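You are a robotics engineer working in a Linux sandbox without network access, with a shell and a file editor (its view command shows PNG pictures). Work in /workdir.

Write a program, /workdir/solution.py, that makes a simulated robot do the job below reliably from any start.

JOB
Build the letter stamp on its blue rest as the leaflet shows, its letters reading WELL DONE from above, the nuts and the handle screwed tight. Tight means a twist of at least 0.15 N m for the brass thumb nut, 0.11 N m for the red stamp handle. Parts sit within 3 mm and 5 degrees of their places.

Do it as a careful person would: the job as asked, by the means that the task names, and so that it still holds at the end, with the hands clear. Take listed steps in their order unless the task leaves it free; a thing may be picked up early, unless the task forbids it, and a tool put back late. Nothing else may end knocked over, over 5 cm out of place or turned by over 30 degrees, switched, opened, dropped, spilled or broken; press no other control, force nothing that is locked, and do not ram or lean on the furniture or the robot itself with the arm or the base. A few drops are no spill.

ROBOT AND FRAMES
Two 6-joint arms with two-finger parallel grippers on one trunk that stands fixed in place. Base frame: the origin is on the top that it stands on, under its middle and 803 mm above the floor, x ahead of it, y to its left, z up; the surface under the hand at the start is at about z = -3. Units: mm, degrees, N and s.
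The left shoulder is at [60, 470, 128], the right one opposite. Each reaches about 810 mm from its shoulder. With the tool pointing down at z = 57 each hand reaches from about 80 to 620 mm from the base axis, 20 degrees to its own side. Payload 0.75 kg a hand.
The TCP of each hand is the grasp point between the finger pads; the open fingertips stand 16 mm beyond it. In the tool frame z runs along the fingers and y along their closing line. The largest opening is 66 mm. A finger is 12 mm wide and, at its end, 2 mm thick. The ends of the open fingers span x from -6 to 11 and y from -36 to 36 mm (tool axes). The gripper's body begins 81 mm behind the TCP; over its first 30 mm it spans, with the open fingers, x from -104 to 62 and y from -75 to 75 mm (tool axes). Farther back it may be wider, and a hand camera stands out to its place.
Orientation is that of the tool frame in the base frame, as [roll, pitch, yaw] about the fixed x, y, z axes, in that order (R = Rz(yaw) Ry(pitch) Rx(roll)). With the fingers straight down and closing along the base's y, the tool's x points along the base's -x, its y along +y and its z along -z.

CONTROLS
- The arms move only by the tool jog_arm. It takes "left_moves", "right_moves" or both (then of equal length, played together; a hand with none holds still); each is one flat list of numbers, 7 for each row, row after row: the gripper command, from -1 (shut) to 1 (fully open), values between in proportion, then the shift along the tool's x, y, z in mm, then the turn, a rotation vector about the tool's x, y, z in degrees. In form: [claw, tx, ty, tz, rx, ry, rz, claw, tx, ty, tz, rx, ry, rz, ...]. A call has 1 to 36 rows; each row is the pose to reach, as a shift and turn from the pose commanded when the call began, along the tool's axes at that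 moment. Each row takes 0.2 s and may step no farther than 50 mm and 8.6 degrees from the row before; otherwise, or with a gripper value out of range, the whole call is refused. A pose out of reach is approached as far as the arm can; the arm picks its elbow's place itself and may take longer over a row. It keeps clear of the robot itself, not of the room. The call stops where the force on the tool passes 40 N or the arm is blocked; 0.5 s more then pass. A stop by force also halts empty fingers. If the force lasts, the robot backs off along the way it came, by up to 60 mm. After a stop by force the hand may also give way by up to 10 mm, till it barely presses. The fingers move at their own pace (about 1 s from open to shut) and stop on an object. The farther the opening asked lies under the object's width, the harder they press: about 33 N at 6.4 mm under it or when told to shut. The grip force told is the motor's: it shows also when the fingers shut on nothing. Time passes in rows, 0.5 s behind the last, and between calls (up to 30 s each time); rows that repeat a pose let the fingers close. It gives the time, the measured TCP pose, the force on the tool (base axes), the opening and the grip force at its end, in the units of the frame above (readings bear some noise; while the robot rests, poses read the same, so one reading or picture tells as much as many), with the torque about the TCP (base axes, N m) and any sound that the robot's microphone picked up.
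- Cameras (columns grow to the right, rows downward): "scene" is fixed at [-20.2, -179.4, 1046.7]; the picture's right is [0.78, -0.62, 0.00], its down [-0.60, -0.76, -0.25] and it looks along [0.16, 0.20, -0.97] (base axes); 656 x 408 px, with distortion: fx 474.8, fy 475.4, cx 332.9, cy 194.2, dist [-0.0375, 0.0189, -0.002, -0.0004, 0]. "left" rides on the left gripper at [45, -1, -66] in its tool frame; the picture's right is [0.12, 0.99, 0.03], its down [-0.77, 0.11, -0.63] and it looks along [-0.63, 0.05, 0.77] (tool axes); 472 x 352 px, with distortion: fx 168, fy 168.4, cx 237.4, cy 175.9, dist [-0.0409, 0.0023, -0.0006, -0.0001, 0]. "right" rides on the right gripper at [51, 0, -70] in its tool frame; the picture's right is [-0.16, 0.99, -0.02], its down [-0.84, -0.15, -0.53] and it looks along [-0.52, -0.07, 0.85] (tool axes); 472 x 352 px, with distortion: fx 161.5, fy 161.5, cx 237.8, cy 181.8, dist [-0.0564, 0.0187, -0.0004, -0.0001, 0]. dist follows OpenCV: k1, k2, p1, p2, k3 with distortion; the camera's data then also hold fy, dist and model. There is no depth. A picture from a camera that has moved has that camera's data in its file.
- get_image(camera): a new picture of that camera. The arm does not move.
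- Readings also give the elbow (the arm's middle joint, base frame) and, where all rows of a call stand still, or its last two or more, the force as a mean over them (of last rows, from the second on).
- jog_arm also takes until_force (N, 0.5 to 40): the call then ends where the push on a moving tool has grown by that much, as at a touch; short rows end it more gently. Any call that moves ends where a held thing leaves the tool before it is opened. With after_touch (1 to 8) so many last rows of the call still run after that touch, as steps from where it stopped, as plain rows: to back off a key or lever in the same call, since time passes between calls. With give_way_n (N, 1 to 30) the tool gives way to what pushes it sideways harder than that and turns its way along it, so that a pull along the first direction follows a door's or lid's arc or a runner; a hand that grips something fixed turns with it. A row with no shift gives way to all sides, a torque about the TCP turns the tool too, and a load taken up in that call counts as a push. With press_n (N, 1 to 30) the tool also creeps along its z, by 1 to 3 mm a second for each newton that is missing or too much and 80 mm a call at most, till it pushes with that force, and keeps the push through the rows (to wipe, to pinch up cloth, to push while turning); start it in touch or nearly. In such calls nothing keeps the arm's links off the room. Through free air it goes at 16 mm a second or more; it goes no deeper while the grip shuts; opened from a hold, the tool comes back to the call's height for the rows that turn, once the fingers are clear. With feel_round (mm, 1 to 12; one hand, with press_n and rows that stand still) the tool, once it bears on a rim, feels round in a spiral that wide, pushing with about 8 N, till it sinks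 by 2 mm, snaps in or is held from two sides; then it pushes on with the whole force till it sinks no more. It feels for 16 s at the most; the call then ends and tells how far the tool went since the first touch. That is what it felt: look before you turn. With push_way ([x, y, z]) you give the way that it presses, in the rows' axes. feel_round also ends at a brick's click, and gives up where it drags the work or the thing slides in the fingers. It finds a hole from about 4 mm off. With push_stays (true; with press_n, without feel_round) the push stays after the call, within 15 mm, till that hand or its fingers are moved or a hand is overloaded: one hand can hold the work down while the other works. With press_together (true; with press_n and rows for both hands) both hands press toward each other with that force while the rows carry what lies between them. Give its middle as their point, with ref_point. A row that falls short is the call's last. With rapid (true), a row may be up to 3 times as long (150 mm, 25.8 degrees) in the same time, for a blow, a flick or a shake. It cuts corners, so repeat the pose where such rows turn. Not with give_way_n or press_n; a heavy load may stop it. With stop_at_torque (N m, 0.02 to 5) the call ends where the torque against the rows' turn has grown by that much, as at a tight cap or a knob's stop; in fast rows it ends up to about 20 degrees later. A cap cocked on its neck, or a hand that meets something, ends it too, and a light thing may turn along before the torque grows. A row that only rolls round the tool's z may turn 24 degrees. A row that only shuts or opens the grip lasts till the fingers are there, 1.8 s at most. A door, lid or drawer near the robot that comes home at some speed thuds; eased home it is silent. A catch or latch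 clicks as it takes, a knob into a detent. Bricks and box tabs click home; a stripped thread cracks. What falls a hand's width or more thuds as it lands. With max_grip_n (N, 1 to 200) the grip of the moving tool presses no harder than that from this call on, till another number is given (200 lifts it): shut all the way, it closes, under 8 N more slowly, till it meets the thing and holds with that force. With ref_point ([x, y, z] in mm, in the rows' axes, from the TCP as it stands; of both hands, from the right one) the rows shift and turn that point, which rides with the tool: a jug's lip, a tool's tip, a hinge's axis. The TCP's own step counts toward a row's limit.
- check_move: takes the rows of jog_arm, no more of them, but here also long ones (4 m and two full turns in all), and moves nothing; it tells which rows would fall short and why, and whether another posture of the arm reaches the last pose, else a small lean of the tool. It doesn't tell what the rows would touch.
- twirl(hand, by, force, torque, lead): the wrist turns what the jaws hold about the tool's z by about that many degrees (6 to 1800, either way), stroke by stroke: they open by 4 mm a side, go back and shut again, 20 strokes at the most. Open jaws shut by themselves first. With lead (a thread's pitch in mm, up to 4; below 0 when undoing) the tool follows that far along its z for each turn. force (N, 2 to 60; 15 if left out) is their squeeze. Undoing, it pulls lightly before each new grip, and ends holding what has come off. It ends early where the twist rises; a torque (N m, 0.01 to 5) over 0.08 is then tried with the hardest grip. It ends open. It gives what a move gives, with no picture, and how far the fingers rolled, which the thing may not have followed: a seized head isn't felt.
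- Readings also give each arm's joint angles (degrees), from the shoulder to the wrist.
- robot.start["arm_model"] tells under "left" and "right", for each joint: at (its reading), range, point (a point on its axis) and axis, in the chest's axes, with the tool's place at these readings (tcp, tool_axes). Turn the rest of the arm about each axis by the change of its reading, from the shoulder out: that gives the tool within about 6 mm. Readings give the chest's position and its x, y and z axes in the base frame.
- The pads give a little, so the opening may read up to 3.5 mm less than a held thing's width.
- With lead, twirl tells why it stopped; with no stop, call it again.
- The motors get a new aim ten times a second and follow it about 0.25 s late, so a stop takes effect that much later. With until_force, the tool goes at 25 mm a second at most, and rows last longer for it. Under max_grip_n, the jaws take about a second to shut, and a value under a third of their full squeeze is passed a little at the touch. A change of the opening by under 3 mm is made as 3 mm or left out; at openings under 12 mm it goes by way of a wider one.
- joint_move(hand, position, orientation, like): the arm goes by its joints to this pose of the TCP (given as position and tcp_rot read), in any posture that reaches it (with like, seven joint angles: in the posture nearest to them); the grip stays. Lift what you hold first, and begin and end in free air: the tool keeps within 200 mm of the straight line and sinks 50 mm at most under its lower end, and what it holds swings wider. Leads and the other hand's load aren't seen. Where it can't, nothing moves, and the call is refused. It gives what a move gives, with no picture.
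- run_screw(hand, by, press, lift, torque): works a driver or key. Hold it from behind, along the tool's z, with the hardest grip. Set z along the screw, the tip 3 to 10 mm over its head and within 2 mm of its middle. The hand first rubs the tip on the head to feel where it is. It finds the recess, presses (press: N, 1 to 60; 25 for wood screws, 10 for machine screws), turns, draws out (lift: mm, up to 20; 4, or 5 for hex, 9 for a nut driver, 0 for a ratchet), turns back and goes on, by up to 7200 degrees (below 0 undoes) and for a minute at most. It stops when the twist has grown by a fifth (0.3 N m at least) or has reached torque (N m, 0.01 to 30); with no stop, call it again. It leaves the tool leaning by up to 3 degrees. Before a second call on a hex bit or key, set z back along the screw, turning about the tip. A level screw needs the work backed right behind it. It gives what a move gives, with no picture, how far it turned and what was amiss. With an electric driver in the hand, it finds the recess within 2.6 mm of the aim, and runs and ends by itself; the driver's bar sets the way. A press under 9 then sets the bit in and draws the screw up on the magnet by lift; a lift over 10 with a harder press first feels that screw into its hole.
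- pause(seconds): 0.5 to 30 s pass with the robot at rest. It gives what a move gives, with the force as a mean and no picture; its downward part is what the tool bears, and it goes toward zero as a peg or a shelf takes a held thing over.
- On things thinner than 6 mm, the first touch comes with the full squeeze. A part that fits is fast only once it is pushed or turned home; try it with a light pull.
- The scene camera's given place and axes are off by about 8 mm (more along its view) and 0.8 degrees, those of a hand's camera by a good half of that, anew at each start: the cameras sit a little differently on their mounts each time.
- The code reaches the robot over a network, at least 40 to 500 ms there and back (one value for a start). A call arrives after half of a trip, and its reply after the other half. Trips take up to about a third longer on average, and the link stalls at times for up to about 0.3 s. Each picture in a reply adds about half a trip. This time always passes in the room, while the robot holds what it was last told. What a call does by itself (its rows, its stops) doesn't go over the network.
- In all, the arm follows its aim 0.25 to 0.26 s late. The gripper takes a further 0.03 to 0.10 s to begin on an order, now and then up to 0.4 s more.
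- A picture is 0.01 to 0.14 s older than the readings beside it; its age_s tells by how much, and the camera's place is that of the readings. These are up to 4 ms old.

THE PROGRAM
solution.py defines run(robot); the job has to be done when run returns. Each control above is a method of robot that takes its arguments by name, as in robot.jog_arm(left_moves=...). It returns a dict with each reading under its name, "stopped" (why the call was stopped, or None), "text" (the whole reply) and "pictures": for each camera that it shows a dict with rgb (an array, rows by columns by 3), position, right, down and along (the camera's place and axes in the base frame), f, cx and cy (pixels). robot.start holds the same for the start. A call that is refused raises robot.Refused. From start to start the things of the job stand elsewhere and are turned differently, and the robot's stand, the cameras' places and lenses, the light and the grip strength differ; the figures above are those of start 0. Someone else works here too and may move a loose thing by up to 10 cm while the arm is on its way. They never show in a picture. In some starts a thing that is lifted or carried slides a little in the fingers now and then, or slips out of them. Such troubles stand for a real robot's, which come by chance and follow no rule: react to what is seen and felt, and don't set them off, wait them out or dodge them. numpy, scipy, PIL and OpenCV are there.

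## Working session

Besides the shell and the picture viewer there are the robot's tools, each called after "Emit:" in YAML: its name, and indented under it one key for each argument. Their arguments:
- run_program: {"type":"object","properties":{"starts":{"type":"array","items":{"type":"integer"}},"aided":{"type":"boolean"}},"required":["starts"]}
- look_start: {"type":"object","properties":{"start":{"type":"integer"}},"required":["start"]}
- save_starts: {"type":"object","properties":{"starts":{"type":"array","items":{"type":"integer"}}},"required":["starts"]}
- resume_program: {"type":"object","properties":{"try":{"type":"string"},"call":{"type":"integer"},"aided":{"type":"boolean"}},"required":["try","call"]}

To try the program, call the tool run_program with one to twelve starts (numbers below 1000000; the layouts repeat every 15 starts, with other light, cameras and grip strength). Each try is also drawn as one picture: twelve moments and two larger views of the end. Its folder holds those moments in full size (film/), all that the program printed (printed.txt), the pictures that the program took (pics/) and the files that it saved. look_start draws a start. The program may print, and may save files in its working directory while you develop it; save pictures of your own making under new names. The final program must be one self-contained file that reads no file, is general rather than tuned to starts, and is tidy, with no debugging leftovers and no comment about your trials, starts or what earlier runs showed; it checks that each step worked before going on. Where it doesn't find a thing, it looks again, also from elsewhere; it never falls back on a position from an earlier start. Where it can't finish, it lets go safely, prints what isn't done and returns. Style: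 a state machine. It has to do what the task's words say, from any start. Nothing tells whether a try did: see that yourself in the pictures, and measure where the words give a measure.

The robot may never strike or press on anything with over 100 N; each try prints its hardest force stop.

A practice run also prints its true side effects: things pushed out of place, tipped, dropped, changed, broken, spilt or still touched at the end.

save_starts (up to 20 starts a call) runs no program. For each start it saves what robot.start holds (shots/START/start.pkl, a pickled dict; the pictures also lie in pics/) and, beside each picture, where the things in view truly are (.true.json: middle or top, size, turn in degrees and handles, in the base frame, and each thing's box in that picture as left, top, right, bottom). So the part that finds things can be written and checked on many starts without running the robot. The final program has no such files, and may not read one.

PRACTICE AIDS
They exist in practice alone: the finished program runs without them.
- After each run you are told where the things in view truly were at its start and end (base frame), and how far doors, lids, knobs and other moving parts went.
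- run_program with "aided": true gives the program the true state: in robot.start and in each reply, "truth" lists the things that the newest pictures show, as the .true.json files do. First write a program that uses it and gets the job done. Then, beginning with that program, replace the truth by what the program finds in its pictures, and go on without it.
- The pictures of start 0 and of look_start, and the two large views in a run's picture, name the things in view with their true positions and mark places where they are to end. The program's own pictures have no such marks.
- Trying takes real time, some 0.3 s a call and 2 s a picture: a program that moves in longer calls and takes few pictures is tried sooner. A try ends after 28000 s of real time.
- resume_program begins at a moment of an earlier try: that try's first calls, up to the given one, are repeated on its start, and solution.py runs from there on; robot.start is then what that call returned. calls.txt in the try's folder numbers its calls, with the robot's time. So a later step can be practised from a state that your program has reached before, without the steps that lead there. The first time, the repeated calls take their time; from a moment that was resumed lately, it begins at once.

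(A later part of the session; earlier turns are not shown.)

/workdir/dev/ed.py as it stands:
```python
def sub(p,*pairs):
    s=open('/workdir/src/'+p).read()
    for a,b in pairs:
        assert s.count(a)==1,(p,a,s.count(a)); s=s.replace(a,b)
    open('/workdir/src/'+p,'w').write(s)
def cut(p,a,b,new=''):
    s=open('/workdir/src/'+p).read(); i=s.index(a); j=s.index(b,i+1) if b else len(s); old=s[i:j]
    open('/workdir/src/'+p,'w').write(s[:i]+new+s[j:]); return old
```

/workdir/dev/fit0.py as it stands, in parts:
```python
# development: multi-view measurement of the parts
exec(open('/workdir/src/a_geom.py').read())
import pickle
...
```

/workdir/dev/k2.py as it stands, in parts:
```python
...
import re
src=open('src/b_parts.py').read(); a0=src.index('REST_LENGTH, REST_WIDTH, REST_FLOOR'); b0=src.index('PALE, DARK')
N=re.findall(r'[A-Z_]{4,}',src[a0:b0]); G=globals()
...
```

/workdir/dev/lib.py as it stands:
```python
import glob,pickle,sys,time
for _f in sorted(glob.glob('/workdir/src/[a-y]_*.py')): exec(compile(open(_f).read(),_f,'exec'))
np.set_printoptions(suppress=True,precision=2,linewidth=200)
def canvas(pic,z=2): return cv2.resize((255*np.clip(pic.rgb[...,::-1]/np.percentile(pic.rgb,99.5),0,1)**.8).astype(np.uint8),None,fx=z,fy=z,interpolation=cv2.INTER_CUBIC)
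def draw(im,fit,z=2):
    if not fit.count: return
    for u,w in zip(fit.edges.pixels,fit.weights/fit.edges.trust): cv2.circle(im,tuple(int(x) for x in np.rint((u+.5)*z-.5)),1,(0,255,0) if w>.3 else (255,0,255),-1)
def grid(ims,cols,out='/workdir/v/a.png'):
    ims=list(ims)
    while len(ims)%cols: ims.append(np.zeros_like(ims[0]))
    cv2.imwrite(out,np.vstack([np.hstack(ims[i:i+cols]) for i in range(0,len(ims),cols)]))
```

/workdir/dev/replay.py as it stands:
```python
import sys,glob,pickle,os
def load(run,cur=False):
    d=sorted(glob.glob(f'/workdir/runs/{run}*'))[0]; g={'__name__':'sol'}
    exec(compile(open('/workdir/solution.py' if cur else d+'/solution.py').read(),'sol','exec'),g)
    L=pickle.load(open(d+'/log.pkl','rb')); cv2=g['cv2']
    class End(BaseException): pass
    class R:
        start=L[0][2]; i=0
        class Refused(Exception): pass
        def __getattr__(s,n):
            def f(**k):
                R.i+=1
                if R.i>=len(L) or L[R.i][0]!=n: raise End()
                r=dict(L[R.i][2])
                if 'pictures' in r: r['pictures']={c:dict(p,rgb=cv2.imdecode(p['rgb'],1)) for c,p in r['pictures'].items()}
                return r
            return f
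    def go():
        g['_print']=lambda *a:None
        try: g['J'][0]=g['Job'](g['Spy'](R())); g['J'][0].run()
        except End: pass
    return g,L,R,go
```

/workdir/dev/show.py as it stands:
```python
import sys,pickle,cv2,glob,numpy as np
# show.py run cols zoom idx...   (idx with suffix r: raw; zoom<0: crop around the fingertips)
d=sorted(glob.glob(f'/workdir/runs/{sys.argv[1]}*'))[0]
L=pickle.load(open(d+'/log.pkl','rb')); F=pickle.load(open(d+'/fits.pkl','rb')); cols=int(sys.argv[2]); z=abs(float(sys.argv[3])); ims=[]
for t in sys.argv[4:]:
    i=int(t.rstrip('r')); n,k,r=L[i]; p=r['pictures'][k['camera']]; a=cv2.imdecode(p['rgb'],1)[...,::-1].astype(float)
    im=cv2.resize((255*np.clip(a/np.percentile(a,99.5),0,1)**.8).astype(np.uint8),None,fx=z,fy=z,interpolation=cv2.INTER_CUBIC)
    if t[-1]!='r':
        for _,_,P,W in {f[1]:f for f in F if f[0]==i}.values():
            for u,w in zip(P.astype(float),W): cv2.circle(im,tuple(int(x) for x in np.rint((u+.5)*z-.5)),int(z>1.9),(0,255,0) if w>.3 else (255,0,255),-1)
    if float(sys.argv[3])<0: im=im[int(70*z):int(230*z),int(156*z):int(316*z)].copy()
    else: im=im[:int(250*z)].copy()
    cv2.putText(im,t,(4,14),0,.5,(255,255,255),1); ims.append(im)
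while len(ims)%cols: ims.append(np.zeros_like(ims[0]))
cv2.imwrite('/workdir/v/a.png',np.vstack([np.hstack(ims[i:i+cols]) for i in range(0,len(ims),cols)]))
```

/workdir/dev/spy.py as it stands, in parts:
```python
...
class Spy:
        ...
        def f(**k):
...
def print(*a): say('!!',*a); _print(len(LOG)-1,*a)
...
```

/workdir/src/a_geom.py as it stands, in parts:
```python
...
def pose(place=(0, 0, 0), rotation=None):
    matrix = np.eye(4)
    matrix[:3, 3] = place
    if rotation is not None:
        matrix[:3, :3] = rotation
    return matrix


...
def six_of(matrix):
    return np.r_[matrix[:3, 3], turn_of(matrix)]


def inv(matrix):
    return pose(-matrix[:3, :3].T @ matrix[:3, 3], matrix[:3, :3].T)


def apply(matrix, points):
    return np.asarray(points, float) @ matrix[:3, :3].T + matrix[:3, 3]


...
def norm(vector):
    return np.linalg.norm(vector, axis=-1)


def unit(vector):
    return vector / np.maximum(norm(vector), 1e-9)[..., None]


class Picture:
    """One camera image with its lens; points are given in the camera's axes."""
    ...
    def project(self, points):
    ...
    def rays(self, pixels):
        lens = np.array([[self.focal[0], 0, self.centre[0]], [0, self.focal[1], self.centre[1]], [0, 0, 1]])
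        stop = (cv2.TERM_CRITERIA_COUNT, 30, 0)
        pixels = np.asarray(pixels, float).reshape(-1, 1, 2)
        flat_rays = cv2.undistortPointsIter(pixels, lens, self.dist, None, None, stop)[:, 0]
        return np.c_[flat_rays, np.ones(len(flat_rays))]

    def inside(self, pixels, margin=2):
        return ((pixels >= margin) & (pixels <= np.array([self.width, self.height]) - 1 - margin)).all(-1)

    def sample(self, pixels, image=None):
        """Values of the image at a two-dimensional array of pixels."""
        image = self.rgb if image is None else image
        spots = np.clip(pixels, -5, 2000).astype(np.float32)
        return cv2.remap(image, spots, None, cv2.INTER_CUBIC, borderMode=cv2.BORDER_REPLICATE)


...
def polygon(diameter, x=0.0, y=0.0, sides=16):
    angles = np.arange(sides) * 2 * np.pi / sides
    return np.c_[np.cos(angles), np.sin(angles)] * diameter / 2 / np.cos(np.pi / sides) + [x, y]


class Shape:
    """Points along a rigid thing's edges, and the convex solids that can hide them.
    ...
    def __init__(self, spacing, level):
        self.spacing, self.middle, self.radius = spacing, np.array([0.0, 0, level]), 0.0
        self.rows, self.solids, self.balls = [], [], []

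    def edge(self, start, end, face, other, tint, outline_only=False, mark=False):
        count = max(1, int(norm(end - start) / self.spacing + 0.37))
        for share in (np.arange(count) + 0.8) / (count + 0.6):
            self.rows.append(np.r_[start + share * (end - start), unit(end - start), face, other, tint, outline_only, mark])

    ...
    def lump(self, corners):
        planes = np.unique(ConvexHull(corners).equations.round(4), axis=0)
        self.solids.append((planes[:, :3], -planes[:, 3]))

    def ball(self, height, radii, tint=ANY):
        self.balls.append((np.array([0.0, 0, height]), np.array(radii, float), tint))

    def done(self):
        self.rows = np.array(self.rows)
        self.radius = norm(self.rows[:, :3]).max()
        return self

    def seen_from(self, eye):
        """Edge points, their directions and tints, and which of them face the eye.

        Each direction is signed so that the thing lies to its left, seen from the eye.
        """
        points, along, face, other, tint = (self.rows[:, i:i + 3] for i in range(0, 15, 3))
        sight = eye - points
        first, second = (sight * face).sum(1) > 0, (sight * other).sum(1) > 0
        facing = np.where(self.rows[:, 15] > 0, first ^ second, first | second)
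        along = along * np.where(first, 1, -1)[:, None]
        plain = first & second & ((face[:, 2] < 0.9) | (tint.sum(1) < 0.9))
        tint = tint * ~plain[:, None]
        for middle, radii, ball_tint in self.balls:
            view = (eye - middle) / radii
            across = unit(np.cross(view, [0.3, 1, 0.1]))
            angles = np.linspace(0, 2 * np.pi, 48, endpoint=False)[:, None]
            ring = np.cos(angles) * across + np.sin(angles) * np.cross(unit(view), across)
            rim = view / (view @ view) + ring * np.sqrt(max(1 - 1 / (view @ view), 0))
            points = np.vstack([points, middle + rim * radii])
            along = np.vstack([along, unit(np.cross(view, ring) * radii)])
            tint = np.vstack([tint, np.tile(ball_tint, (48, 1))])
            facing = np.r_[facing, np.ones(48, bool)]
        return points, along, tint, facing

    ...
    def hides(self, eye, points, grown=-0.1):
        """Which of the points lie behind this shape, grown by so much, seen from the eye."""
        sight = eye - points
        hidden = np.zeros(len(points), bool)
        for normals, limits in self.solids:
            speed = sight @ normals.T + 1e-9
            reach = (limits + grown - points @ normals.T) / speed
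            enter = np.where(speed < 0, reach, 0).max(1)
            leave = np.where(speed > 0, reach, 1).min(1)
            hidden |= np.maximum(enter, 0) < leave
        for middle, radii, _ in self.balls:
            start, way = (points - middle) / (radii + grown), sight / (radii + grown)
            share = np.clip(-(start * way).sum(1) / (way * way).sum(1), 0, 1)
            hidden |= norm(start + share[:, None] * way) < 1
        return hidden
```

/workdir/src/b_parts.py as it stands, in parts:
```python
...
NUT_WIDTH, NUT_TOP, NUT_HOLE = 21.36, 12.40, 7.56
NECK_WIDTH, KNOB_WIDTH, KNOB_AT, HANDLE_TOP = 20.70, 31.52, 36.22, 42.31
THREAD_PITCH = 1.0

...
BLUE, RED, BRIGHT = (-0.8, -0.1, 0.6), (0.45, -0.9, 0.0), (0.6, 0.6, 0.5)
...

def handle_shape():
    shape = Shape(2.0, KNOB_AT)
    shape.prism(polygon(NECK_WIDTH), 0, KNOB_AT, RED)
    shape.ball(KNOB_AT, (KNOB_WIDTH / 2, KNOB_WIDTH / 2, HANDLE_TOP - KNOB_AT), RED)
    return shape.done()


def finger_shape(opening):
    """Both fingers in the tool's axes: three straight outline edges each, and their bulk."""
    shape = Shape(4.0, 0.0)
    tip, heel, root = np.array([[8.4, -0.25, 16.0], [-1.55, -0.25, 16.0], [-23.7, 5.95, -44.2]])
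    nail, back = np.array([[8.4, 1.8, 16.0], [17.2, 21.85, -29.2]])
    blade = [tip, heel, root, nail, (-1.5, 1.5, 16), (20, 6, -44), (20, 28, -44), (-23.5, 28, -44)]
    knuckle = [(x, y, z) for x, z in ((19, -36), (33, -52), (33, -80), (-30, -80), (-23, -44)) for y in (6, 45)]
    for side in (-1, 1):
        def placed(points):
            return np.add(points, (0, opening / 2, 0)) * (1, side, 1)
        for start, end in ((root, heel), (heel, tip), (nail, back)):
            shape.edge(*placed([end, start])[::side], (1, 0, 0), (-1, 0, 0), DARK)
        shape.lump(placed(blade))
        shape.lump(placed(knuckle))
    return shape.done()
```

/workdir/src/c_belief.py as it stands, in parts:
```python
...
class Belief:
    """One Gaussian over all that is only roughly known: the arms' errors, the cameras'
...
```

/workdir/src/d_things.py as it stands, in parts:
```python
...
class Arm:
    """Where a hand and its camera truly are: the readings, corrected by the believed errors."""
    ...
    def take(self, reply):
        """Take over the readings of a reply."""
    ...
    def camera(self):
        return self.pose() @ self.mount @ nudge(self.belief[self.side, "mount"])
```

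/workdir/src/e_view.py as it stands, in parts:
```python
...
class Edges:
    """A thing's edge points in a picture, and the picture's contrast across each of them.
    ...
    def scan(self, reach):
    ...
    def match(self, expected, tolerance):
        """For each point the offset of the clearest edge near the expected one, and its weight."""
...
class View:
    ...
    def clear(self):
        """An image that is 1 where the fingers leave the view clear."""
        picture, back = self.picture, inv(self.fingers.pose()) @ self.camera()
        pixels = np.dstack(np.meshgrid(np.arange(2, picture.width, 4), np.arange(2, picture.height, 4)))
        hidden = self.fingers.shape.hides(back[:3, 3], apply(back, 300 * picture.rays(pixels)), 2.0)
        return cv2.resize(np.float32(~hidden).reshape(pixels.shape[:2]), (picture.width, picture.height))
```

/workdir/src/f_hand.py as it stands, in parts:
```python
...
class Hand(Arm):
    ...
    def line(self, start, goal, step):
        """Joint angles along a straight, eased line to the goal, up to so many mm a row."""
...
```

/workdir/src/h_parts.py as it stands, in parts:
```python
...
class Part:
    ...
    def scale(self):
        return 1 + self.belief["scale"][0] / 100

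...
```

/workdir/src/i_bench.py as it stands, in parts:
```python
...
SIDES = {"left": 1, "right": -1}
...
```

```bash
cd /workdir && OMP_NUM_THREADS=1 python dev/show.py 017 2 -3 399 401 407 423 && tail -c 3000 runs/017_start3/say.txt
```

```text
(13.9 1.0 48.6)
 look 502 fi:55/0.40/5.1 off (-1.5 -3.3 -2.0) r(168 -10 9)/-93/0 f(167 -10 34)/87/1 h(167 -11 66)/-63/1
  twist 503 4 True j7 -59.5 M 0.01 lag -0.3 w 0.0 F (1 -2 1) (14.0 0.7 48.5)
  twist 504 4 True j7 -55.7 M 0.02 lag -0.2 w 0.0 F (1 -2 0) (14.4 0.9 48.4)
  twist 505 4 True j7 -51.8 M 0.03 lag -0.1 w 0.0 F (1 -3 0) (14.4 0.8 48.4)
  twist 506 4 True j7 -47.6 M 0.05 lag -0.2 w 0.0 F (1 -1 1) (14.3 0.6 48.4)
  twist 507 4 True j7 -43.6 M 0.01 lag -0.3 w 0.0 F (0 -3 0) (14.6 0.9 48.4)
 look 508 fi:55/0.37/4.3 off (-1.5 -3.3 -2.0) r(168 -10 9)/-93/0 f(167 -10 33)/87/0 h(168 -10 65)/-63/0
  twist 509 4 True j7 -39.7 M 0.02 lag -0.2 w 0.0 F (0 -2 0) (14.4 0.9 48.4)
  twist 510 4 True j7 -35.6 M 0.00 lag -0.3 w 0.0 F (0 -3 -1) (14.2 0.8 48.4)
  twist 511 4 True j7 -31.7 M 0.02 lag -0.1 w 0.0 F (0 -2 0) (14.0 0.7 48.4)
  twist 512 4 True j7 -27.8 M 0.01 lag -0.1 w 0.0 F (-0 -2 1) (13.9 0.9 48.4)
  twist 513 4 True j7 -23.8 M 0.02 lag -0.1 w 0.0 F (1 -0 0) (13.8 0.7 48.4)
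 look 514 fi:55/0.47/5.1 off (-1.5 -3.3 -2.0) r(168 -10 9)/-93/0 f(167 -10 33)/87/0 h(168 -11 65)/-63/0
  twist 515 4 True j7 -19.7 M 0.00 lag -0.2 w 0.0 F (1 -2 -1) (13.7 0.8 48.5)
  twist 516 4 True j7 -15.5 M 0.03 lag -0.4 w 0.0 F (1 -2 -0) (13.6 0.8 48.5)
  twist 517 4 True j7 -11.8 M 0.02 lag -0.1 w 0.0 F (2 -2 1) (13.8 0.8 48.5)
  twist 518 4 True j7 -7.6 M 0.01 lag -0.3 w 0.0 F (2 -3 0) (14.0 0.6 48.5)
  twist 519 4 True j7 -3.8 M -0.01 lag -0.1 w 0.0 F (1 -2 1) (14.1 0.5 48.5)
 look 520 fi:55/0.45/5.2 off (-1.5 -3.3 -2.0) r(168 -10 9)/-93/0 f(167 -10 33)/87/0 h(168 -10 65)/-63/0
  twist 521 4 True j7 0.1 M 0.04 lag -0.0 w 0.0 F (0 1 1) (14.3 0.6 48.5)
  twist 522 4 True j7 4.2 M 0.03 lag -0.2 w 0.0 F (2 2 2) (14.9 0.9 48.4)
  twist 523 4 True j7 8.4 M 0.07 lag -0.4 w 0.0 F (3 2 4) (15.5 0.6 48.1)
  twist 524 4 True j7 12.3 M -0.01 lag -0.3 w 0.0 F (2 -4 0) (15.8 0.2 48.1)
  twist 525 4 True j7 16.2 M 0.04 lag -0.2 w 0.0 F (2 -3 3) (16.4 -0.2 48.2)
 look 526 fi:55/0.37/4.7 off (-1.5 -3.3 -2.0) r(168 -10 9)/-93/0 f(167 -9 33)/87/0 h(168 -10 65)/-63/0
  twist 527 4 True j7 20.0 M 0.06 lag -0.1 w 0.0 F (2 -4 3) (16.9 -0.4 48.2)
  twist 528 4 True j7 24.0 M 0.07 lag -0.2 w 0.0 F (3 -3 6) (17.6 -0.8 47.9)
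  twist 529 4 True j7 27.8 M 0.09 lag -0.1 w 0.0 F (2 -5 2) (18.0 -1.3 47.9)
  twist 530 4 True j7 32.1 M 0.10 lag -0.4 w 0.0 F (1 -7 1) (18.4 -1.9 48.0)
  twist 531 4 True j7 36.1 M 0.07 lag -0.3 w 0.0 F (2 -7 4) (18.7 -2.3 48.1)
 look 532 fi:55/0.45/5.4 off (-1.5 -3.3 -2.0) r(168 -10 9)/-93/0 f(167 -9 33)/87/0 h(168 -10 65)/-63/0
 look 533 fi:55/0.46/5.2 off (-1.5 -3.3 -2.0) r(168 -10 9)/-93/0 f(167 -9 33)/87/0 h(168 -10 65)/-63/0
RELEASE handle t=886 s=1.023
  claw 534 40 40.0 0.1
  go 535 r (180 -10 145) err (0.4 1.5 6.2) 1.1 F (-1 0 -3) j7 37
 look 536 re:236/0.77/3.0 fr:50/0.97/2.0 pl:168/0.85/7.3 pl:114/0.85/2.4 ha:48/0.86/3.0 off (0.4 -0.4 -4.2)
FINISH handle t=891 s=1.023
  go 537 r (282 -310 137) err (1.7 0.0 1.5) 0.3 F (3 3 0) j7 36
!! The stamp is built.
```

View /workdir/v/a.png

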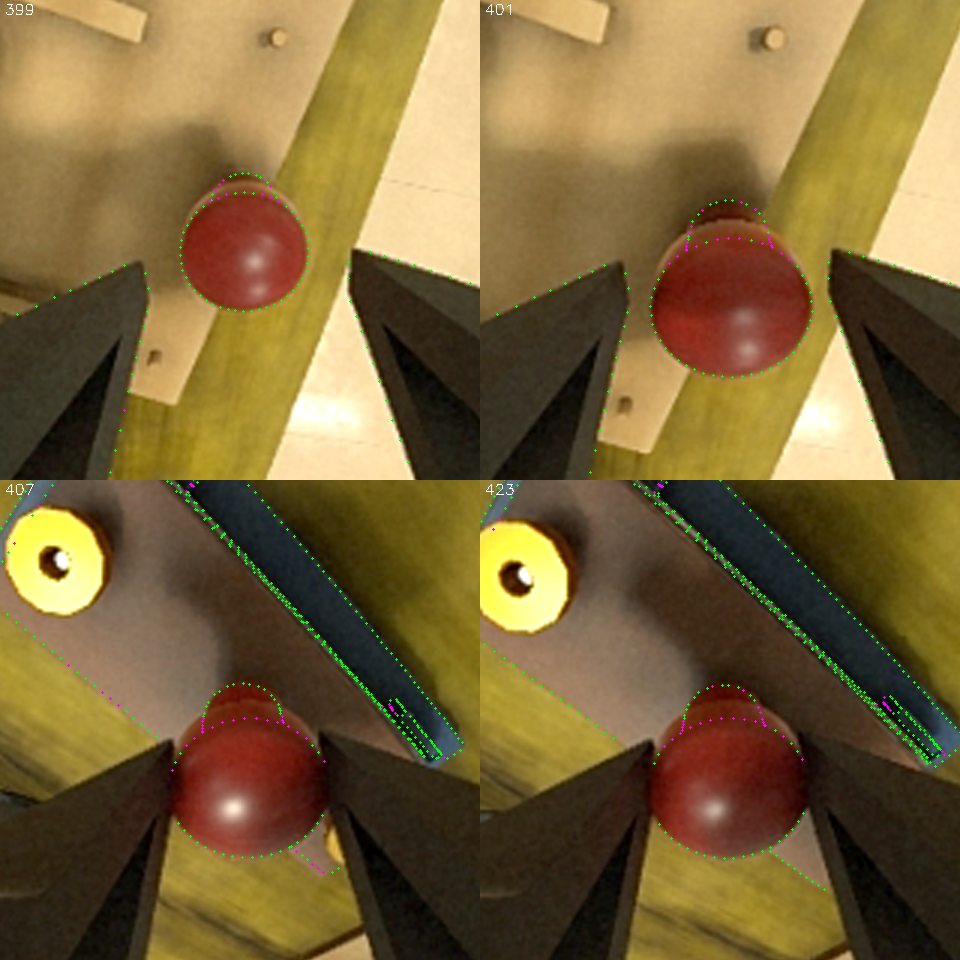

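```bash
cd /workdir && grep -n "ha:" runs/017_start3/say.txt | cut -c1-170 | head -40; cat > dev/h1.py <<'E'
import pickle,glob,cv2,numpy as np,sys
d=glob.glob('/workdir/runs/017*')[0]; L=pickle.load(open(d+'/log.pkl','rb')); F=pickle.load(open(d+'/fits.pkl','rb'))
ims=[]
for i in map(int,sys.argv[1:]):
    n,k,r=L[i]; p=r['pictures'][k['camera']]; a=cv2.imdecode(p['rgb'],1)[...,::-1].astype(float)
    P=[f for f in F if f[0]==i and f[1]=='handle'][-1][2].astype(float); c=np.int32(P.mean(0))
    a=np.pad(a,((40,40),(40,40),(0,0)))[c[1]:c[1]+80,c[0]:c[0]+80]
    ims.append(cv2.resize((255*np.clip(a/np.percentile(a,99),0,1)**.7).astype(np.uint8),None,fx=4,fy=4,interpolation=cv2.INTER_CUBIC))
cv2.imwrite('/workdir/v/a.png',np.vstack([np.hstack(ims[i:i+3]) for i in range(0,len(ims),3)]))
print([t for t in L[399][2]['truth'] if 'handle' in t['name']])
E
python dev/h1.py 399 401 407 423 536 409
```

```text
65: look 52 | guess 0.64@11,-255 0.08@15,-273 0.05@32,-275 ha:48/0.96/0.6
394: look 399 ha:62/0.68/1.9
396: look 401 ha:73/0.57/1.3 ha:73/0.57/1.0
401: look 405 ha:65/0.52/0.7 ha:60/0.53/0.4 re:260/0.59/2.6 re:260/0.59/1.4 fr:89/0.88/1.2 pl:158/0.67/5.8 pl:164/0.73/5.8 hand (-0.0 -0.0 -43.3) 0.1 off (4.0 1.6 43.8)
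404: look 407 ha:64/0.52/1.2 ha:64/0.52/0.8 re:208/0.64/2.0 fr:86/0.94/1.2 pl:95/0.61/2.7 pl:136/0.72/3.1 hand (-0.0 -0.0 -43.3) 0.0 off (0.4 -0.1 14.1)
408: look 411 ha:64/0.51/1.1 ha:64/0.52/0.9 re:195/0.63/1.0 fr:66/0.92/1.3 pl:83/0.62/1.3 hand (0.0 -0.0 -43.4) 0.0 off (-1.3 0.7 8.6)
410: look 413 ha:64/0.50/0.7 ha:62/0.52/0.5 re:202/0.64/1.3 fr:82/0.92/1.5 pl:98/0.62/2.0 hand (0.0 -0.0 -43.4) 0.0 off (0.4 0.1 13.3)
413: look 416 ha:60/0.51/1.2 ha:58/0.51/0.9 re:181/0.65/1.5 fr:26/0.90/0.5 pl:61/0.52/1.1 pl:61/0.65/3.1 hand (0.0 -0.0 -43.4) 0.1 off (-1.3 1.7 7.7)
415: look 418 ha:60/0.52/0.9 ha:58/0.51/0.6 re:192/0.65/1.8 fr:33/0.85/0.9 pl:64/0.61/2.0 pl:75/0.63/1.9 hand (0.1 -0.0 -43.4) 0.1 off (0.7 0.5 13.3)
420: look 423 ha:61/0.47/0.7 ha:60/0.49/0.7 re:209/0.61/1.5 re:204/0.61/1.2 fr:76/0.90/1.5 pl:103/0.77/5.0 pl:110/0.78/4.7 hand (0.1 -0.0 -43.3) 0.1 off (-0.7 -1.1 3.8)
425: look 431 re:152/0.64/1.4 fr:79/0.96/2.1 pl:128/0.78/4.3 pl:128/0.78/4.0 ha:72/0.56/5.6 ha:73/0.56/1.2 off (-1.3 -2.9 0.5)
431: look 441 re:140/0.69/1.0 fr:21/0.89/0.6 pl:77/0.72/1.7 ha:71/0.55/5.0 ha:57/0.55/1.2 off (-1.0 -2.7 -0.2)
437: look 451 re:179/0.64/0.9 fr:80/0.94/1.3 pl:130/0.79/3.6 pl:131/0.79/3.3 ha:62/0.58/6.3 ha:61/0.56/1.9 off (-1.3 -3.3 -1.3)
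444: look 457 re:193/0.58/0.6 re:193/0.58/0.4 fr:78/0.96/1.1 pl:130/0.78/3.7 pl:130/0.79/3.1 ha:62/0.56/6.6 ha:57/0.55/1.5 off (-1.5 -3.3 -2.0)
525: look 536 re:236/0.77/3.0 fr:50/0.97/2.0 pl:168/0.85/7.3 pl:114/0.85/2.4 ha:48/0.86/3.0 off (0.4 -0.4 -4.2)Traceback (most recent call last):
  File "/workdir/dev/h1.py", line 5, in <module>
    n,k,r=L[i]; p=r['pictures'][k['camera']]; a=cv2.imdecode(p['rgb'],1)[...,::-1].astype(float)
                  ~^^^^^^^^^^^^
KeyError: 'pictures'
```

```bash
cd /workdir && python dev/h1.py 52 399 401 405 431 536
```

```text
[{'name': 'red stamp handle', 'centre': [17.0, -250.0, 27.0], 'size': [32.0, 32.0, 43.0], 'yaw': 155.0, 'tilt': 0, 'foot_top_z': [6.0, 49.0]}]
```

View /workdir/v/a.png

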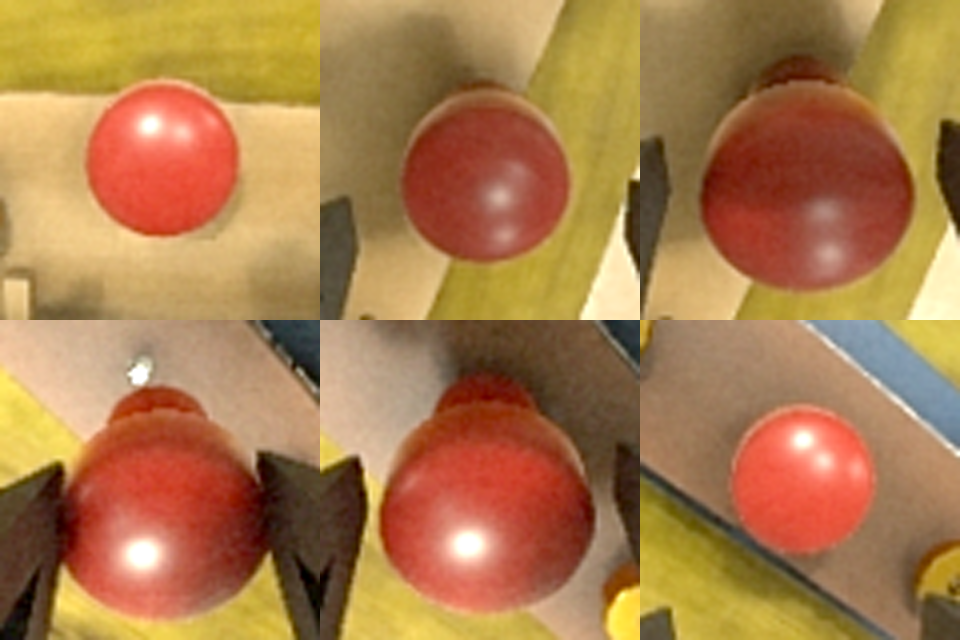

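```bash
cd /workdir && ls runs/017_start3 runs/017_start3/film; python -c "
from PIL import Image;import glob
for f in sorted(glob.glob('runs/017_start3/film/*'))[-3:]: print(f,Image.open(f).size)"
```

```text
runs/017_start3:
calls.txt
film
film.png
fits.pkl
log.pkl
pics
printed.txt
say.txt
solution.py

runs/017_start3/film:
00_0s.png
01_42s.png
02_70s.png
03_111s.png
04_146s.png
05_220s.png
06_278s.png
07_387s.png
08_480s.png
09_657s.png
10_772s.png
11_896s.png
runs/017_start3/film/09_657s.png (640, 400)
runs/017_start3/film/10_772s.png (640, 400)
runs/017_start3/film/11_896s.png (640, 400)
```

```bash
cd /workdir/dev && cat > h2.py <<'E'
from replay import *
import numpy as np,cv2
g,L,R,go=load('017'); B=g['Bench']; old=B.look; V=[]
def look(j,*p):
    r=old(j,*p); h=j.steps[-1]
    if h.carrier: V.append((R.i,g['inv'](j.view.camera())@h.pose(),h.scale(),j.view.clear()>.5))
    return r
B.look=look; go(); pickle.dump(V,open('/tmp/hv.pkl','wb'))
E
OMP_NUM_THREADS=1 python h2.py; cat > h3.py <<'E'
from lib import *
V=pickle.load(open('/tmp/hv.pkl','rb')); L=pickle.load(open('/workdir/runs/017_start3/log.pkl','rb')); O=[]
for i,T,s,cl in V:
    n,k,r=L[i]; p=r['pictures'][k['camera']]; pic=Picture(dict(p,rgb=cv2.imdecode(p['rgb'],1)))
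    eye=inv(T)[:3,3]-(0,0,22); c=pic.project(apply(T,(0,0,22.)))
    if pic.inside(c,25) and cl[int(c[1]),int(c[0])] and apply(T,(0,0,22.))[2]>20 and norm(eye)<190: O.append((np.degrees(np.arccos(eye[2]/norm(eye))),norm(eye),i,pic,c))
O.sort(key=lambda o:-o[0]); ims=[]
for a,d,i,pic,c in O[:8]:
    print(i,int(a),int(d)); c=np.int32(c); x=np.pad(pic.rgb[...,::-1],((40,40),(40,40),(0,0)))[c[1]:c[1]+80,c[0]:c[0]+80]
    ims.append(cv2.resize((255*np.clip(x/np.percentile(x,99),0,1)**.7).astype(np.uint8),None,fx=3,fy=3,interpolation=cv2.INTER_CUBIC))
grid(ims,4)
E
OMP_NUM_THREADS=1 python h3.py
```

```text
93 59 127
57 52 117
91 49 144
54 43 134
227 38 84
224 29 108
478 29 110
401 28 102
```

View /workdir/v/a.png

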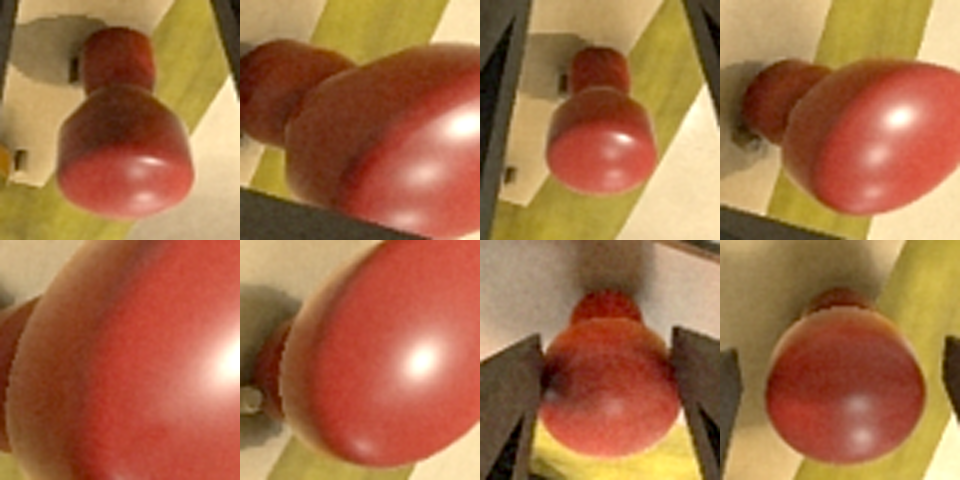

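```bash
cd /workdir && cat > /tmp/e.py <<'E'
exec(open('/workdir/dev/ed.py').read())
cut('a_geom.py','    def ball(self','    def done(self)','''    def lathe(self, profile, tint, sides=20):
        """A convex turned solid, given by its diameter at several heights."""
        rings = np.array([np.insert(polygon(width, sides=sides), 2, height, axis=1) for height, width in profile])
        onward, up = np.roll(rings, -1, 1), np.tile([0.0, 0, 1], (1, sides, 1))
        faces = np.vstack([-up, unit(np.cross((onward - rings)[:-1], np.diff(rings, axis=0))), up])
        for i, j in np.ndindex(len(rings), sides):
            self.edge(rings[i, j], onward[i, j], faces[i + 1, j], faces[i, j], tint, True)
            if i:
                self.edge(rings[i - 1, j], rings[i, j], faces[i, j - 1], faces[i, j], tint, True)
        self.lump(rings.reshape(-1, 3))

''')
cut('a_geom.py','        for middle, radii, ball_tint in self.balls:','        return points, along, tint, facing')
cut('a_geom.py','        for middle, radii, _ in self.balls:','        return hidden')
sub('a_geom.py',('self.rows, self.solids, self.balls = [], [], []','self.rows, self.solids = [], []'),
('''        tint = tint * ~plain[:, None]
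        return points, along, tint, facing''','''        return points, along, tint * ~plain[:, None], facing'''))
E
python /tmp/e.py; cd dev; cat > h4.py <<'E'
import glob,pickle
for _f in sorted(glob.glob('/workdir/src/a_*.py')): exec(compile(open(_f).read(),_f,'exec'))
V={v[0]:v for v in pickle.load(open('/tmp/hv.pkl','rb'))}; L=pickle.load(open('/workdir/runs/017_start3/log.pkl','rb'))
ims=[]
for i in (93,57,91,54,227):
    _,T,s,cl=V[i]; n,k,r=L[i]; p=r['pictures'][k['camera']]; pic=Picture(dict(p,rgb=cv2.imdecode(p['rgb'],1)))
    eye=inv(T)[:3,3]/s; side=unit(np.cross(eye,[0,0,1]))
    # unwrap on the plane through the axis that faces the eye
    u,z=np.meshgrid(np.arange(-22,22,.2),np.arange(75,-20,-.2)); P=u[...,None]*side+z[...,None]*np.array([0,0,1])
    x=pic.sample(pic.project(apply(T,P*s)))[...,::-1]; im=(255*np.clip(x/np.percentile(x,99),0,1)**.7).astype(np.uint8).copy()
    for h in range(0,50,10): cv2.line(im,(0,int((75-h)*5)),(15,int((75-h)*5)),(255,0,0))
    for w in (-15,-10,10,15): cv2.line(im,(int((22+w)*5),0),(int((22+w)*5),475),(255,0,0))
    ims.append(im)
cv2.imwrite('/workdir/v/a.png',np.hstack(ims))
E
python h4.py
```

```text
(no output)
```

View /workdir/v/a.png

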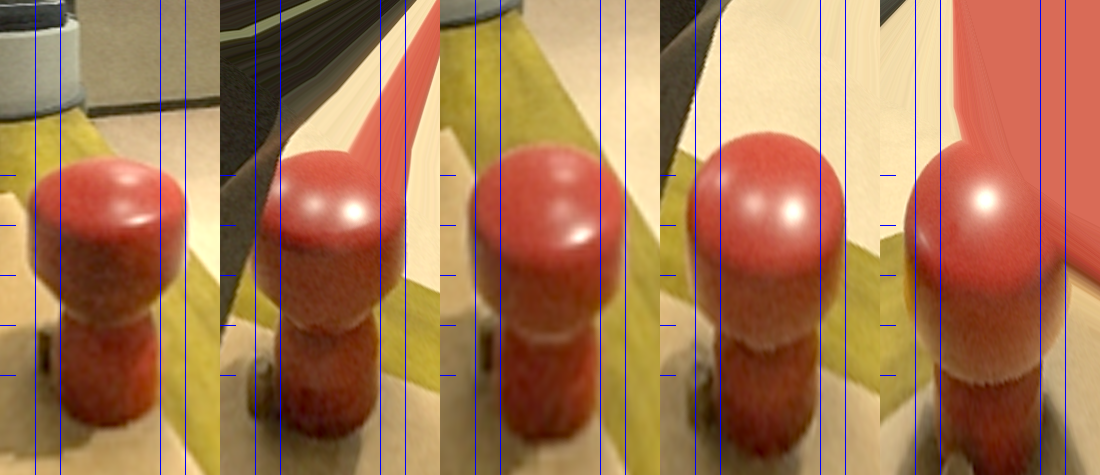

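```bash
cd /workdir && cat > /tmp/e.py <<'E'
exec(open('/workdir/dev/ed.py').read())
cut('b_parts.py','def handle_shape','def finger_shape','''def handle_shape():
    shape = Shape(2.0, HANDLE_KNOB[2][0])
    shape.lathe(HANDLE_FOOT, RED)
    shape.lathe(HANDLE_KNOB, RED)
    return shape.done()


''')
sub('b_parts.py',('NECK_WIDTH, KNOB_WIDTH, KNOB_AT, HANDLE_TOP = 20.70, 31.52, 36.22, 42.31\n','''HANDLE_FOOT = ((0, 20), (12, 20), (18, 15))
HANDLE_KNOB = ((18, 15), (27, 30), (37, 30), (40, 24), (42, 8))
'''))
E
python /tmp/e.py; cd dev; cat > h5.py <<'E'
from lib import *
V={v[0]:v for v in pickle.load(open('/tmp/hv.pkl','rb'))}; L=pickle.load(open('/workdir/runs/017_start3/log.pkl','rb'))
ids=(93,57,91,54,227,224,401,399,52,405,431,478); pics={}
for i in ids:
    n,k,r=L[i]; p=r['pictures'][k['camera']]; pics[i]=Picture(dict(p,rgb=cv2.imdecode(p['rgb'],1)))
def mk(p):
    sh=Shape(2.0,37); sh.lathe(((0,p[0]),(p[1],p[2]),(p[3],p[4])),RED,32); sh.lathe(((p[3],p[4]),(p[5],p[6]),(p[7],p[8]),(p[9],p[10]),(p[11],8)),RED,32); return sh.done()
p0=np.array([20,12,20,18,15,27,30,37,30,40,24,42.]); x0=np.r_[p0,0,0,-2.5,np.zeros(3*len(ids))]; x=x0.copy()
sd=np.r_[1,3,1,3,3,3,1,3,1,2,3,.3,2,2,3,np.tile([.5,.5,.5],9),np.tile([2,2,2],3)]
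class T: pass
def place(x,j): return V[ids[j]][1]@pose(x[12:15]+x[15+3*j:18+3*j])
def prof(p,z): return np.interp(z,[0,p[1],p[3],p[5],p[7],p[9],p[11]],[p[0],p[2],p[4],p[6],p[8],p[10],8])/2
for it in range(8):
    R=[];ims=[]; t=T(); t.shape=mk(x)
    for j,i in enumerate(ids):
        v=T(); v.picture=pics[i]; v.fingers=None; v.hidden=lambda s,th:v.picture.sample(v.picture.project(s)[None],np.float32(V[i][3]))[0]<.9
        e=Edges(v,t,place(x,j),V[i][2]); e.scan(5); o,w=e.match(np.zeros(len(e.pixels)),2 if it<3 else 1)
        px=e.pixels+o[:,None]*e.across; R.append((pics[i].rays(px),w))
        im=canvas(pics[i],3)
        for u,q in zip(e.pixels,w/e.trust): cv2.circle(im,tuple(int(a) for a in np.rint((u+.5)*3-.5)),1,(0,255,0) if q>.3 else (255,0,255),-1)
        c=np.int32(e.pixels.mean(0)*3); ims.append(np.pad(im,((130,130),(130,130),(0,0)))[c[1]:c[1]+260,c[0]:c[0]+260])
    def res(x):
        out=[(x-x0)/sd]; K=np.array([0,x[1],x[3],x[5],x[7],x[9],x[11]]); z=np.interp(np.arange(0,6.01,.1),range(7),K); r=prof(x,z)
        for j,(ray,w) in enumerate(R):
            B=inv(place(x,j)); eye=B[:3,3]/V[ids[j]][2]; d=ray@B[:3,:3].T
            P=eye+((z-eye[2])/d[:,2:3])[...,None]*d[:,None]
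            out.append((norm(P[...,:2])-r).min(1)*np.sqrt(w)/.5)
        return np.concatenate(out)
    s=optimize.least_squares(res,x,loss='soft_l1'); x=s.x
print(x[:15],x[15:].reshape(-1,3)[-3:],np.sqrt(np.mean(s.fun**2))); grid(ims,4)
E
OMP_NUM_THREADS=1 python h5.py
```

```text
Traceback (most recent call last):
  File "/workdir/dev/h5.py", line 17, in <module>
    e=Edges(v,t,place(x,j),V[i][2]); e.scan(5); o,w=e.match(np.zeros(len(e.pixels)),2 if it<3 else 1)
                ~~~~~^^^^^
  File "/workdir/dev/h5.py", line 11, in place
    def place(x,j): return V[ids[j]][1]@pose(x[12:15]+x[15+3*j:18+3*j])
                           ~^^^^^^^^
KeyError: 52
```

View /workdir/v/a.png

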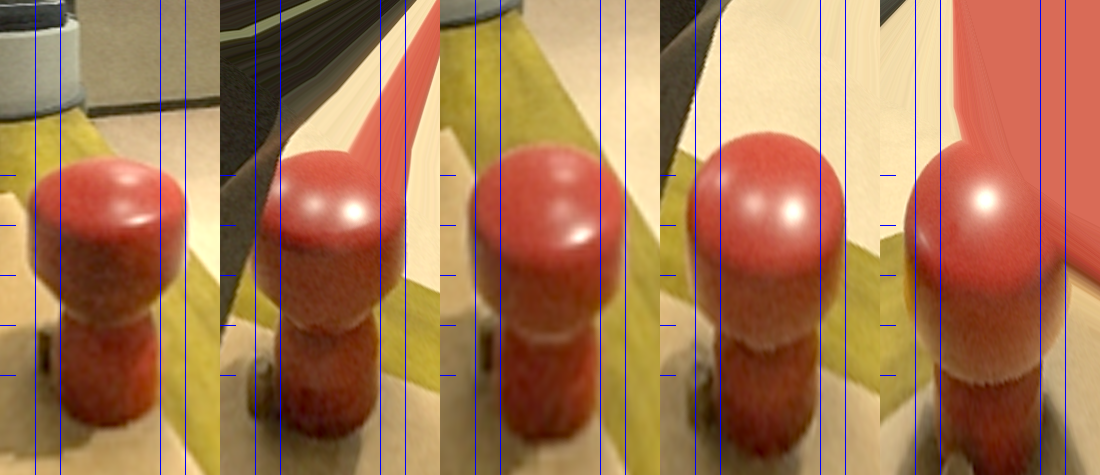

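```bash
cd /workdir/dev && sed -i 's/399,52,405/399,405/; s/\[.5,.5,.5\],9/[.5,.5,.5],8/' h5.py && OMP_NUM_THREADS=1 python h5.py
```

```text
[20.5  -0.02 19.88 10.94  1.13 25.98 30.19 37.73 31.77 40.01 26.74 42.    0.36  0.53 -1.63] [[-0.54 -0.51  0.98]
 [-0.09 -0.79  0.13]
 [ 0.68  0.48  2.19]] 0.8329136793376247
```

View /workdir/v/a.png

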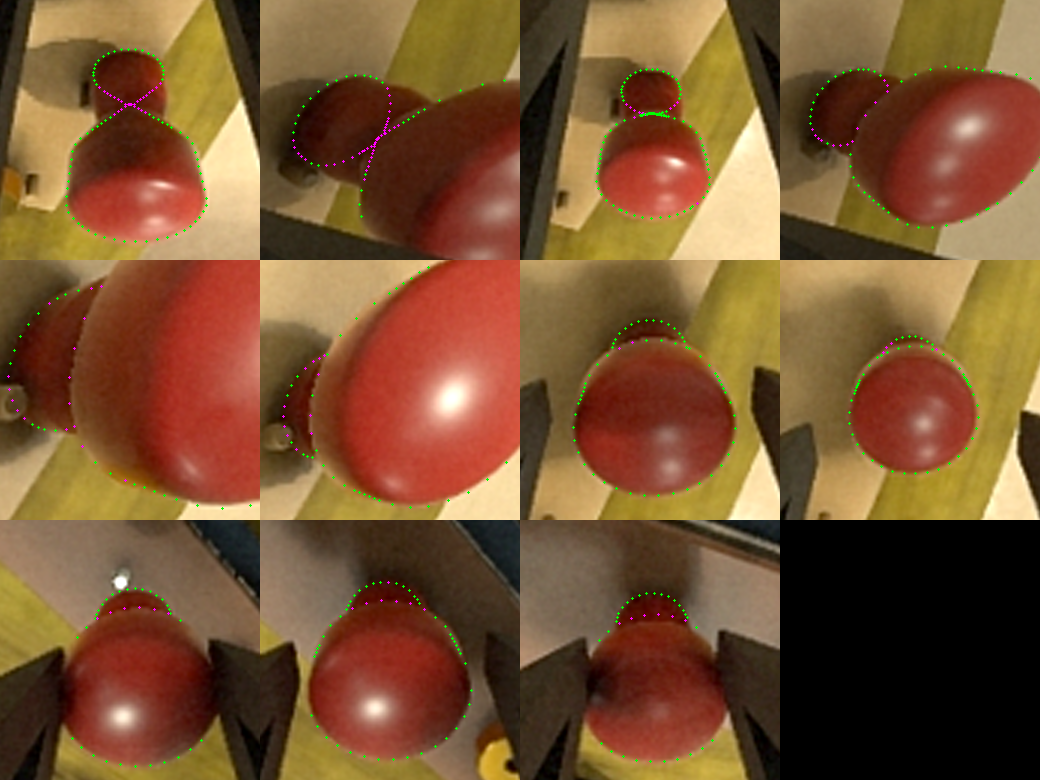

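```bash
cd /workdir/dev && sed -i 's/^sd=np.r_\[1,3,1,3,3,3,1,3,1,2,3,.3/sd=np.r_[.1,.05,.05,.05,.05,1,.1,1,.1,1,1,.1/' h5.py && OMP_NUM_THREADS=1 python h5.py
```

```text
[20.   11.98 19.97 17.99 15.   26.43 30.05 39.24 31.06 40.   24.   42.    0.49  0.4  -2.15] [[-0.7  -0.43  0.47]
 [-0.39 -0.42 -0.06]
 [ 0.48  0.75  1.8 ]] 1.4873063079255675
```

View /workdir/v/a.png

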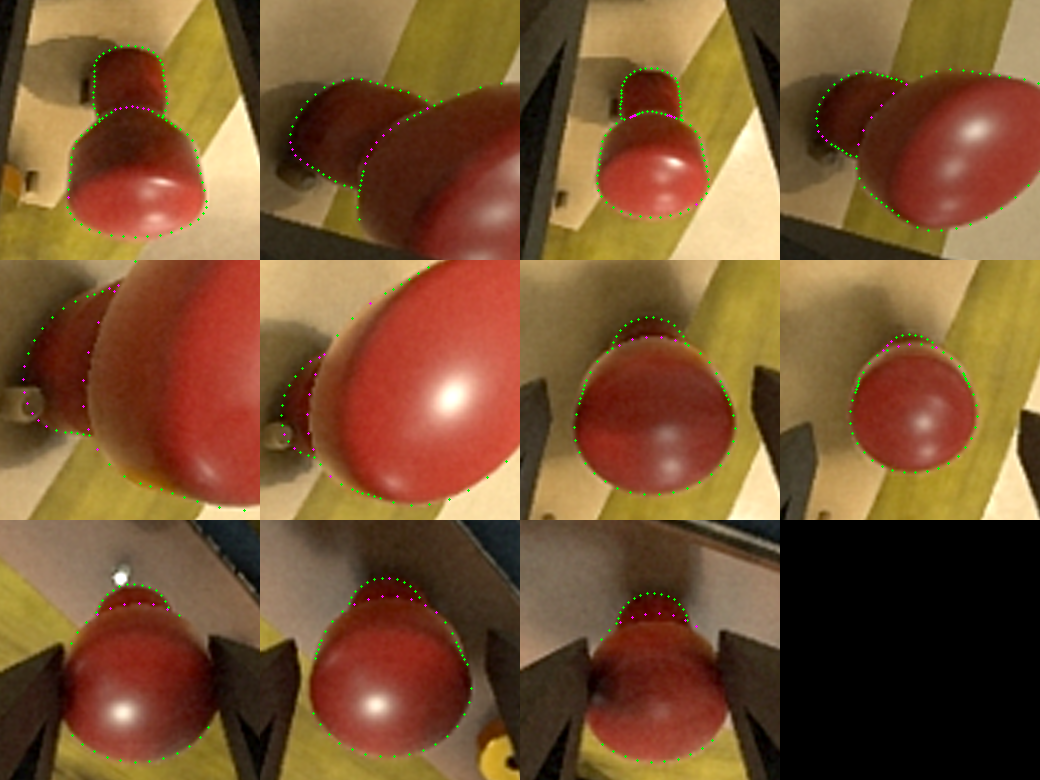

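```bash
cd /workdir && cat > /tmp/e.py <<'E'
exec(open('/workdir/dev/ed.py').read())
sub('b_parts.py',('((18, 15), (27, 30), (37, 30), (40, 24), (42, 8))','((18, 15), (26.3, 30), (38.2, 30.9), (40.5, 25), (42, 8))'))
sub('a_geom.py',('sides=20):','sides=24):'))
E
python /tmp/e.py; cd dev; cat > c2.py <<'E'
from lib import *
for run in ('015','017'):
    L=pickle.load(open(glob.glob('/workdir/runs/%s*/log.pkl'%run)[0],'rb')); b=Belief(); A={s:Arm(b,s,L[0][2]) for s in SIDES}; D=[]
    for i,(n,k,r) in enumerate(L[1:],1):
        if n=='get_image':
            a=A[k['camera']]; p=r['pictures'][k['camera']]; pic=Picture(dict(p,rgb=np.zeros((4,4,3))))
            D.append(np.r_[six_of(inv(a.read)@pic.told@inv(a.mount)),i])
        else: A['left' if 'left_moves' in k else 'right'].take(r)
    D=np.array(D); print(np.sqrt((D[:,:6]**2).mean(0)),abs(D[:,:6]).max(0)); print(D[np.argsort(-norm(D[:,:3]))[:5]])
print([x for x in L if x[0]=='get_image'][0][2].keys(), [x for x in L if x[0]=='get_image'][0][2]['text'][:600])
E
python c2.py; sed -n '/SCREW nut/,+14p' ../runs/017_start3/say.txt | cut -c1-190 | head -32
```

```text
[0.27 0.19 0.19 0.05 0.04 0.03] [0.72 0.68 0.49 0.12 0.09 0.06]
[[ -0.72  -0.68  -0.31   0.07   0.05  -0.02 105.  ]
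 [ -0.4   -0.57   0.06   0.09   0.02   0.01  87.  ]
 [ -0.68  -0.14  -0.01   0.11  -0.03  -0.02 232.  ]
 [ -0.55  -0.23  -0.27   0.01  -0.01  -0.04 265.  ]
 [ -0.44  -0.38  -0.09   0.08   0.     0.02 230.  ]]
[0.17 0.18 0.21 0.04 0.04 0.04] [0.48 0.59 0.51 0.08 0.11 0.22]
[[ -0.07  -0.59  -0.39   0.01  -0.08  -0.04 457.  ]
 [ -0.16  -0.34  -0.51   0.03  -0.01   0.04 466.  ]
 [ -0.14  -0.51  -0.1   -0.03   0.05   0.05  50.  ]
 [ -0.35  -0.15  -0.38   0.05  -0.05   0.05 407.  ]
 [ -0.48  -0.15   0.1    0.06   0.06   0.02  23.  ]]
dict_keys(['stopped', 'text', 'taken', 'truth', 'pictures']) taken
SCREW nut r(169 -11 9)/-92/0 f(169 -11 33)/87/0 n(172 48 56)/-90/0
  twist 112 323 True j7 168.0 M 0.06 lag 0.6 w 21.4 F (0 1 12) (-0.3 1.3 27.4)
  claw 113 30 30.4 0.0
  twist 116 -327 True j7 -158.4 M -0.03 lag -0.2 w 30.4 F (0 2 1) (0.5 -0.4 20.4)
 look 117 re:156/0.64/1.8 fr:38/0.68/3.9 fr:37/0.70/1.0 pl:101/0.58/2.2 pl:100/0.58/2.7 nu:62/0.64/3.4 off (1.0 -0.1 6.3)
  go 118 r (167 48 70) err (0.1 0.1 1.3) 0.2 F (0 0 -2) j7 -159
  claw 119 0 22.0 9.9 f(169 -10 33)/88/0 n(172 48 55)/-53/0
  twist 122 327 True j7 167.7 M 0.04 lag 0.1 w 22.0 F (1 3 -0) (0.2 1.8 32.1)
  claw 123 30 30.0 0.0
  twist 126 -327 True j7 -158.9 M 0.00 lag 0.1 w 30.0 F (1 3 -0) (-1.6 1.5 31.7)
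 look 127 re:146/0.65/0.5 fr:23/0.62/0.9 fr:44/0.45/1.7m0.3 pl:97/0.61/2.4 pl:97/0.64/1.4 nu:56/0.76/2.1 off (0.7 0.3 6.4)
  go 128 r (166 48 69) err (-1.3 0.5 0.2) 0.2 F (0 1 2) j7 -159
  claw 129 0 23.0 9.5 f(169 -10 33)/88/0 n(172 48 54)/5/0
  twist 132 327 True j7 167.5 M 0.06 lag 0.3 w 22.1 F (0 -1 3) (0.1 -1.5 21.6)
  claw 133 30 30.2 0.0
SCREW nut r(169 -11 9)/-92/0 f(169 -10 33)/87/0 n(166 -69 56)/-133/0 n(171 49 53)/-163/0
  twist 247 317 True j7 166.9 M 0.06 lag 0.6 w 21.4 F (-1 -2 4) (-0.3 0.1 25.8)
  claw 248 30 30.6 0.2
  twist 251 -319 True j7 -151.4 M 0.02 lag -0.3 w 30.6 F (0 -1 0) (-1.1 -0.4 24.3)
 look 252 re:107/0.67/1.0 fr:72/0.93/0.9 pl:138/0.73/1.9 nu:64/0.67/4.9 nu:56/0.71/2.5 off (2.5 -2.2 3.1)
  go 253 r (163 -71 66) err (-0.4 0.3 1.2) 0.4 F (-2 -4 -0) j7 -152
  claw 254 0 22.2 9.4 f(169 -11 33)/88/0 n(166 -70 55)/-89/0 n(171 48 53)/-163/0
  twist 257 320 True j7 167.5 M 0.05 lag 0.4 w 22.0 F (-0 -1 -0) (0.1 0.8 23.1)
  claw 258 30 30.0 0.0
  twist 261 -320 True j7 -152.0 M -0.02 lag -0.2 w 30.0 F (-0 -0 -0) (0.7 0.4 23.1)
 look 262 re:90/0.61/1.0 re:91/0.60/0.9 fr:73/0.94/2.1 pl:80/0.67/0.9 nu:64/0.69/3.7 nu:56/0.67/1.3 off (0.9 -1.1 4.7)
  go 263 r (164 -71 66) err (-0.1 -0.3 -0.1) 0.2 F (0 4 -1) j7 -153
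  claw 264 0 22.4 9.6 f(169 -10 33)/88/0 n(167 -69 54)/-54/0 n(172 49 53)/-163/0
  twist 267 321 True j7 167.6 M 0.05 lag 0.4 w 22.1 F (-0 3 -0) (-0.7 -1.1 24.3)
  claw 268 30 30.2 0.0
```

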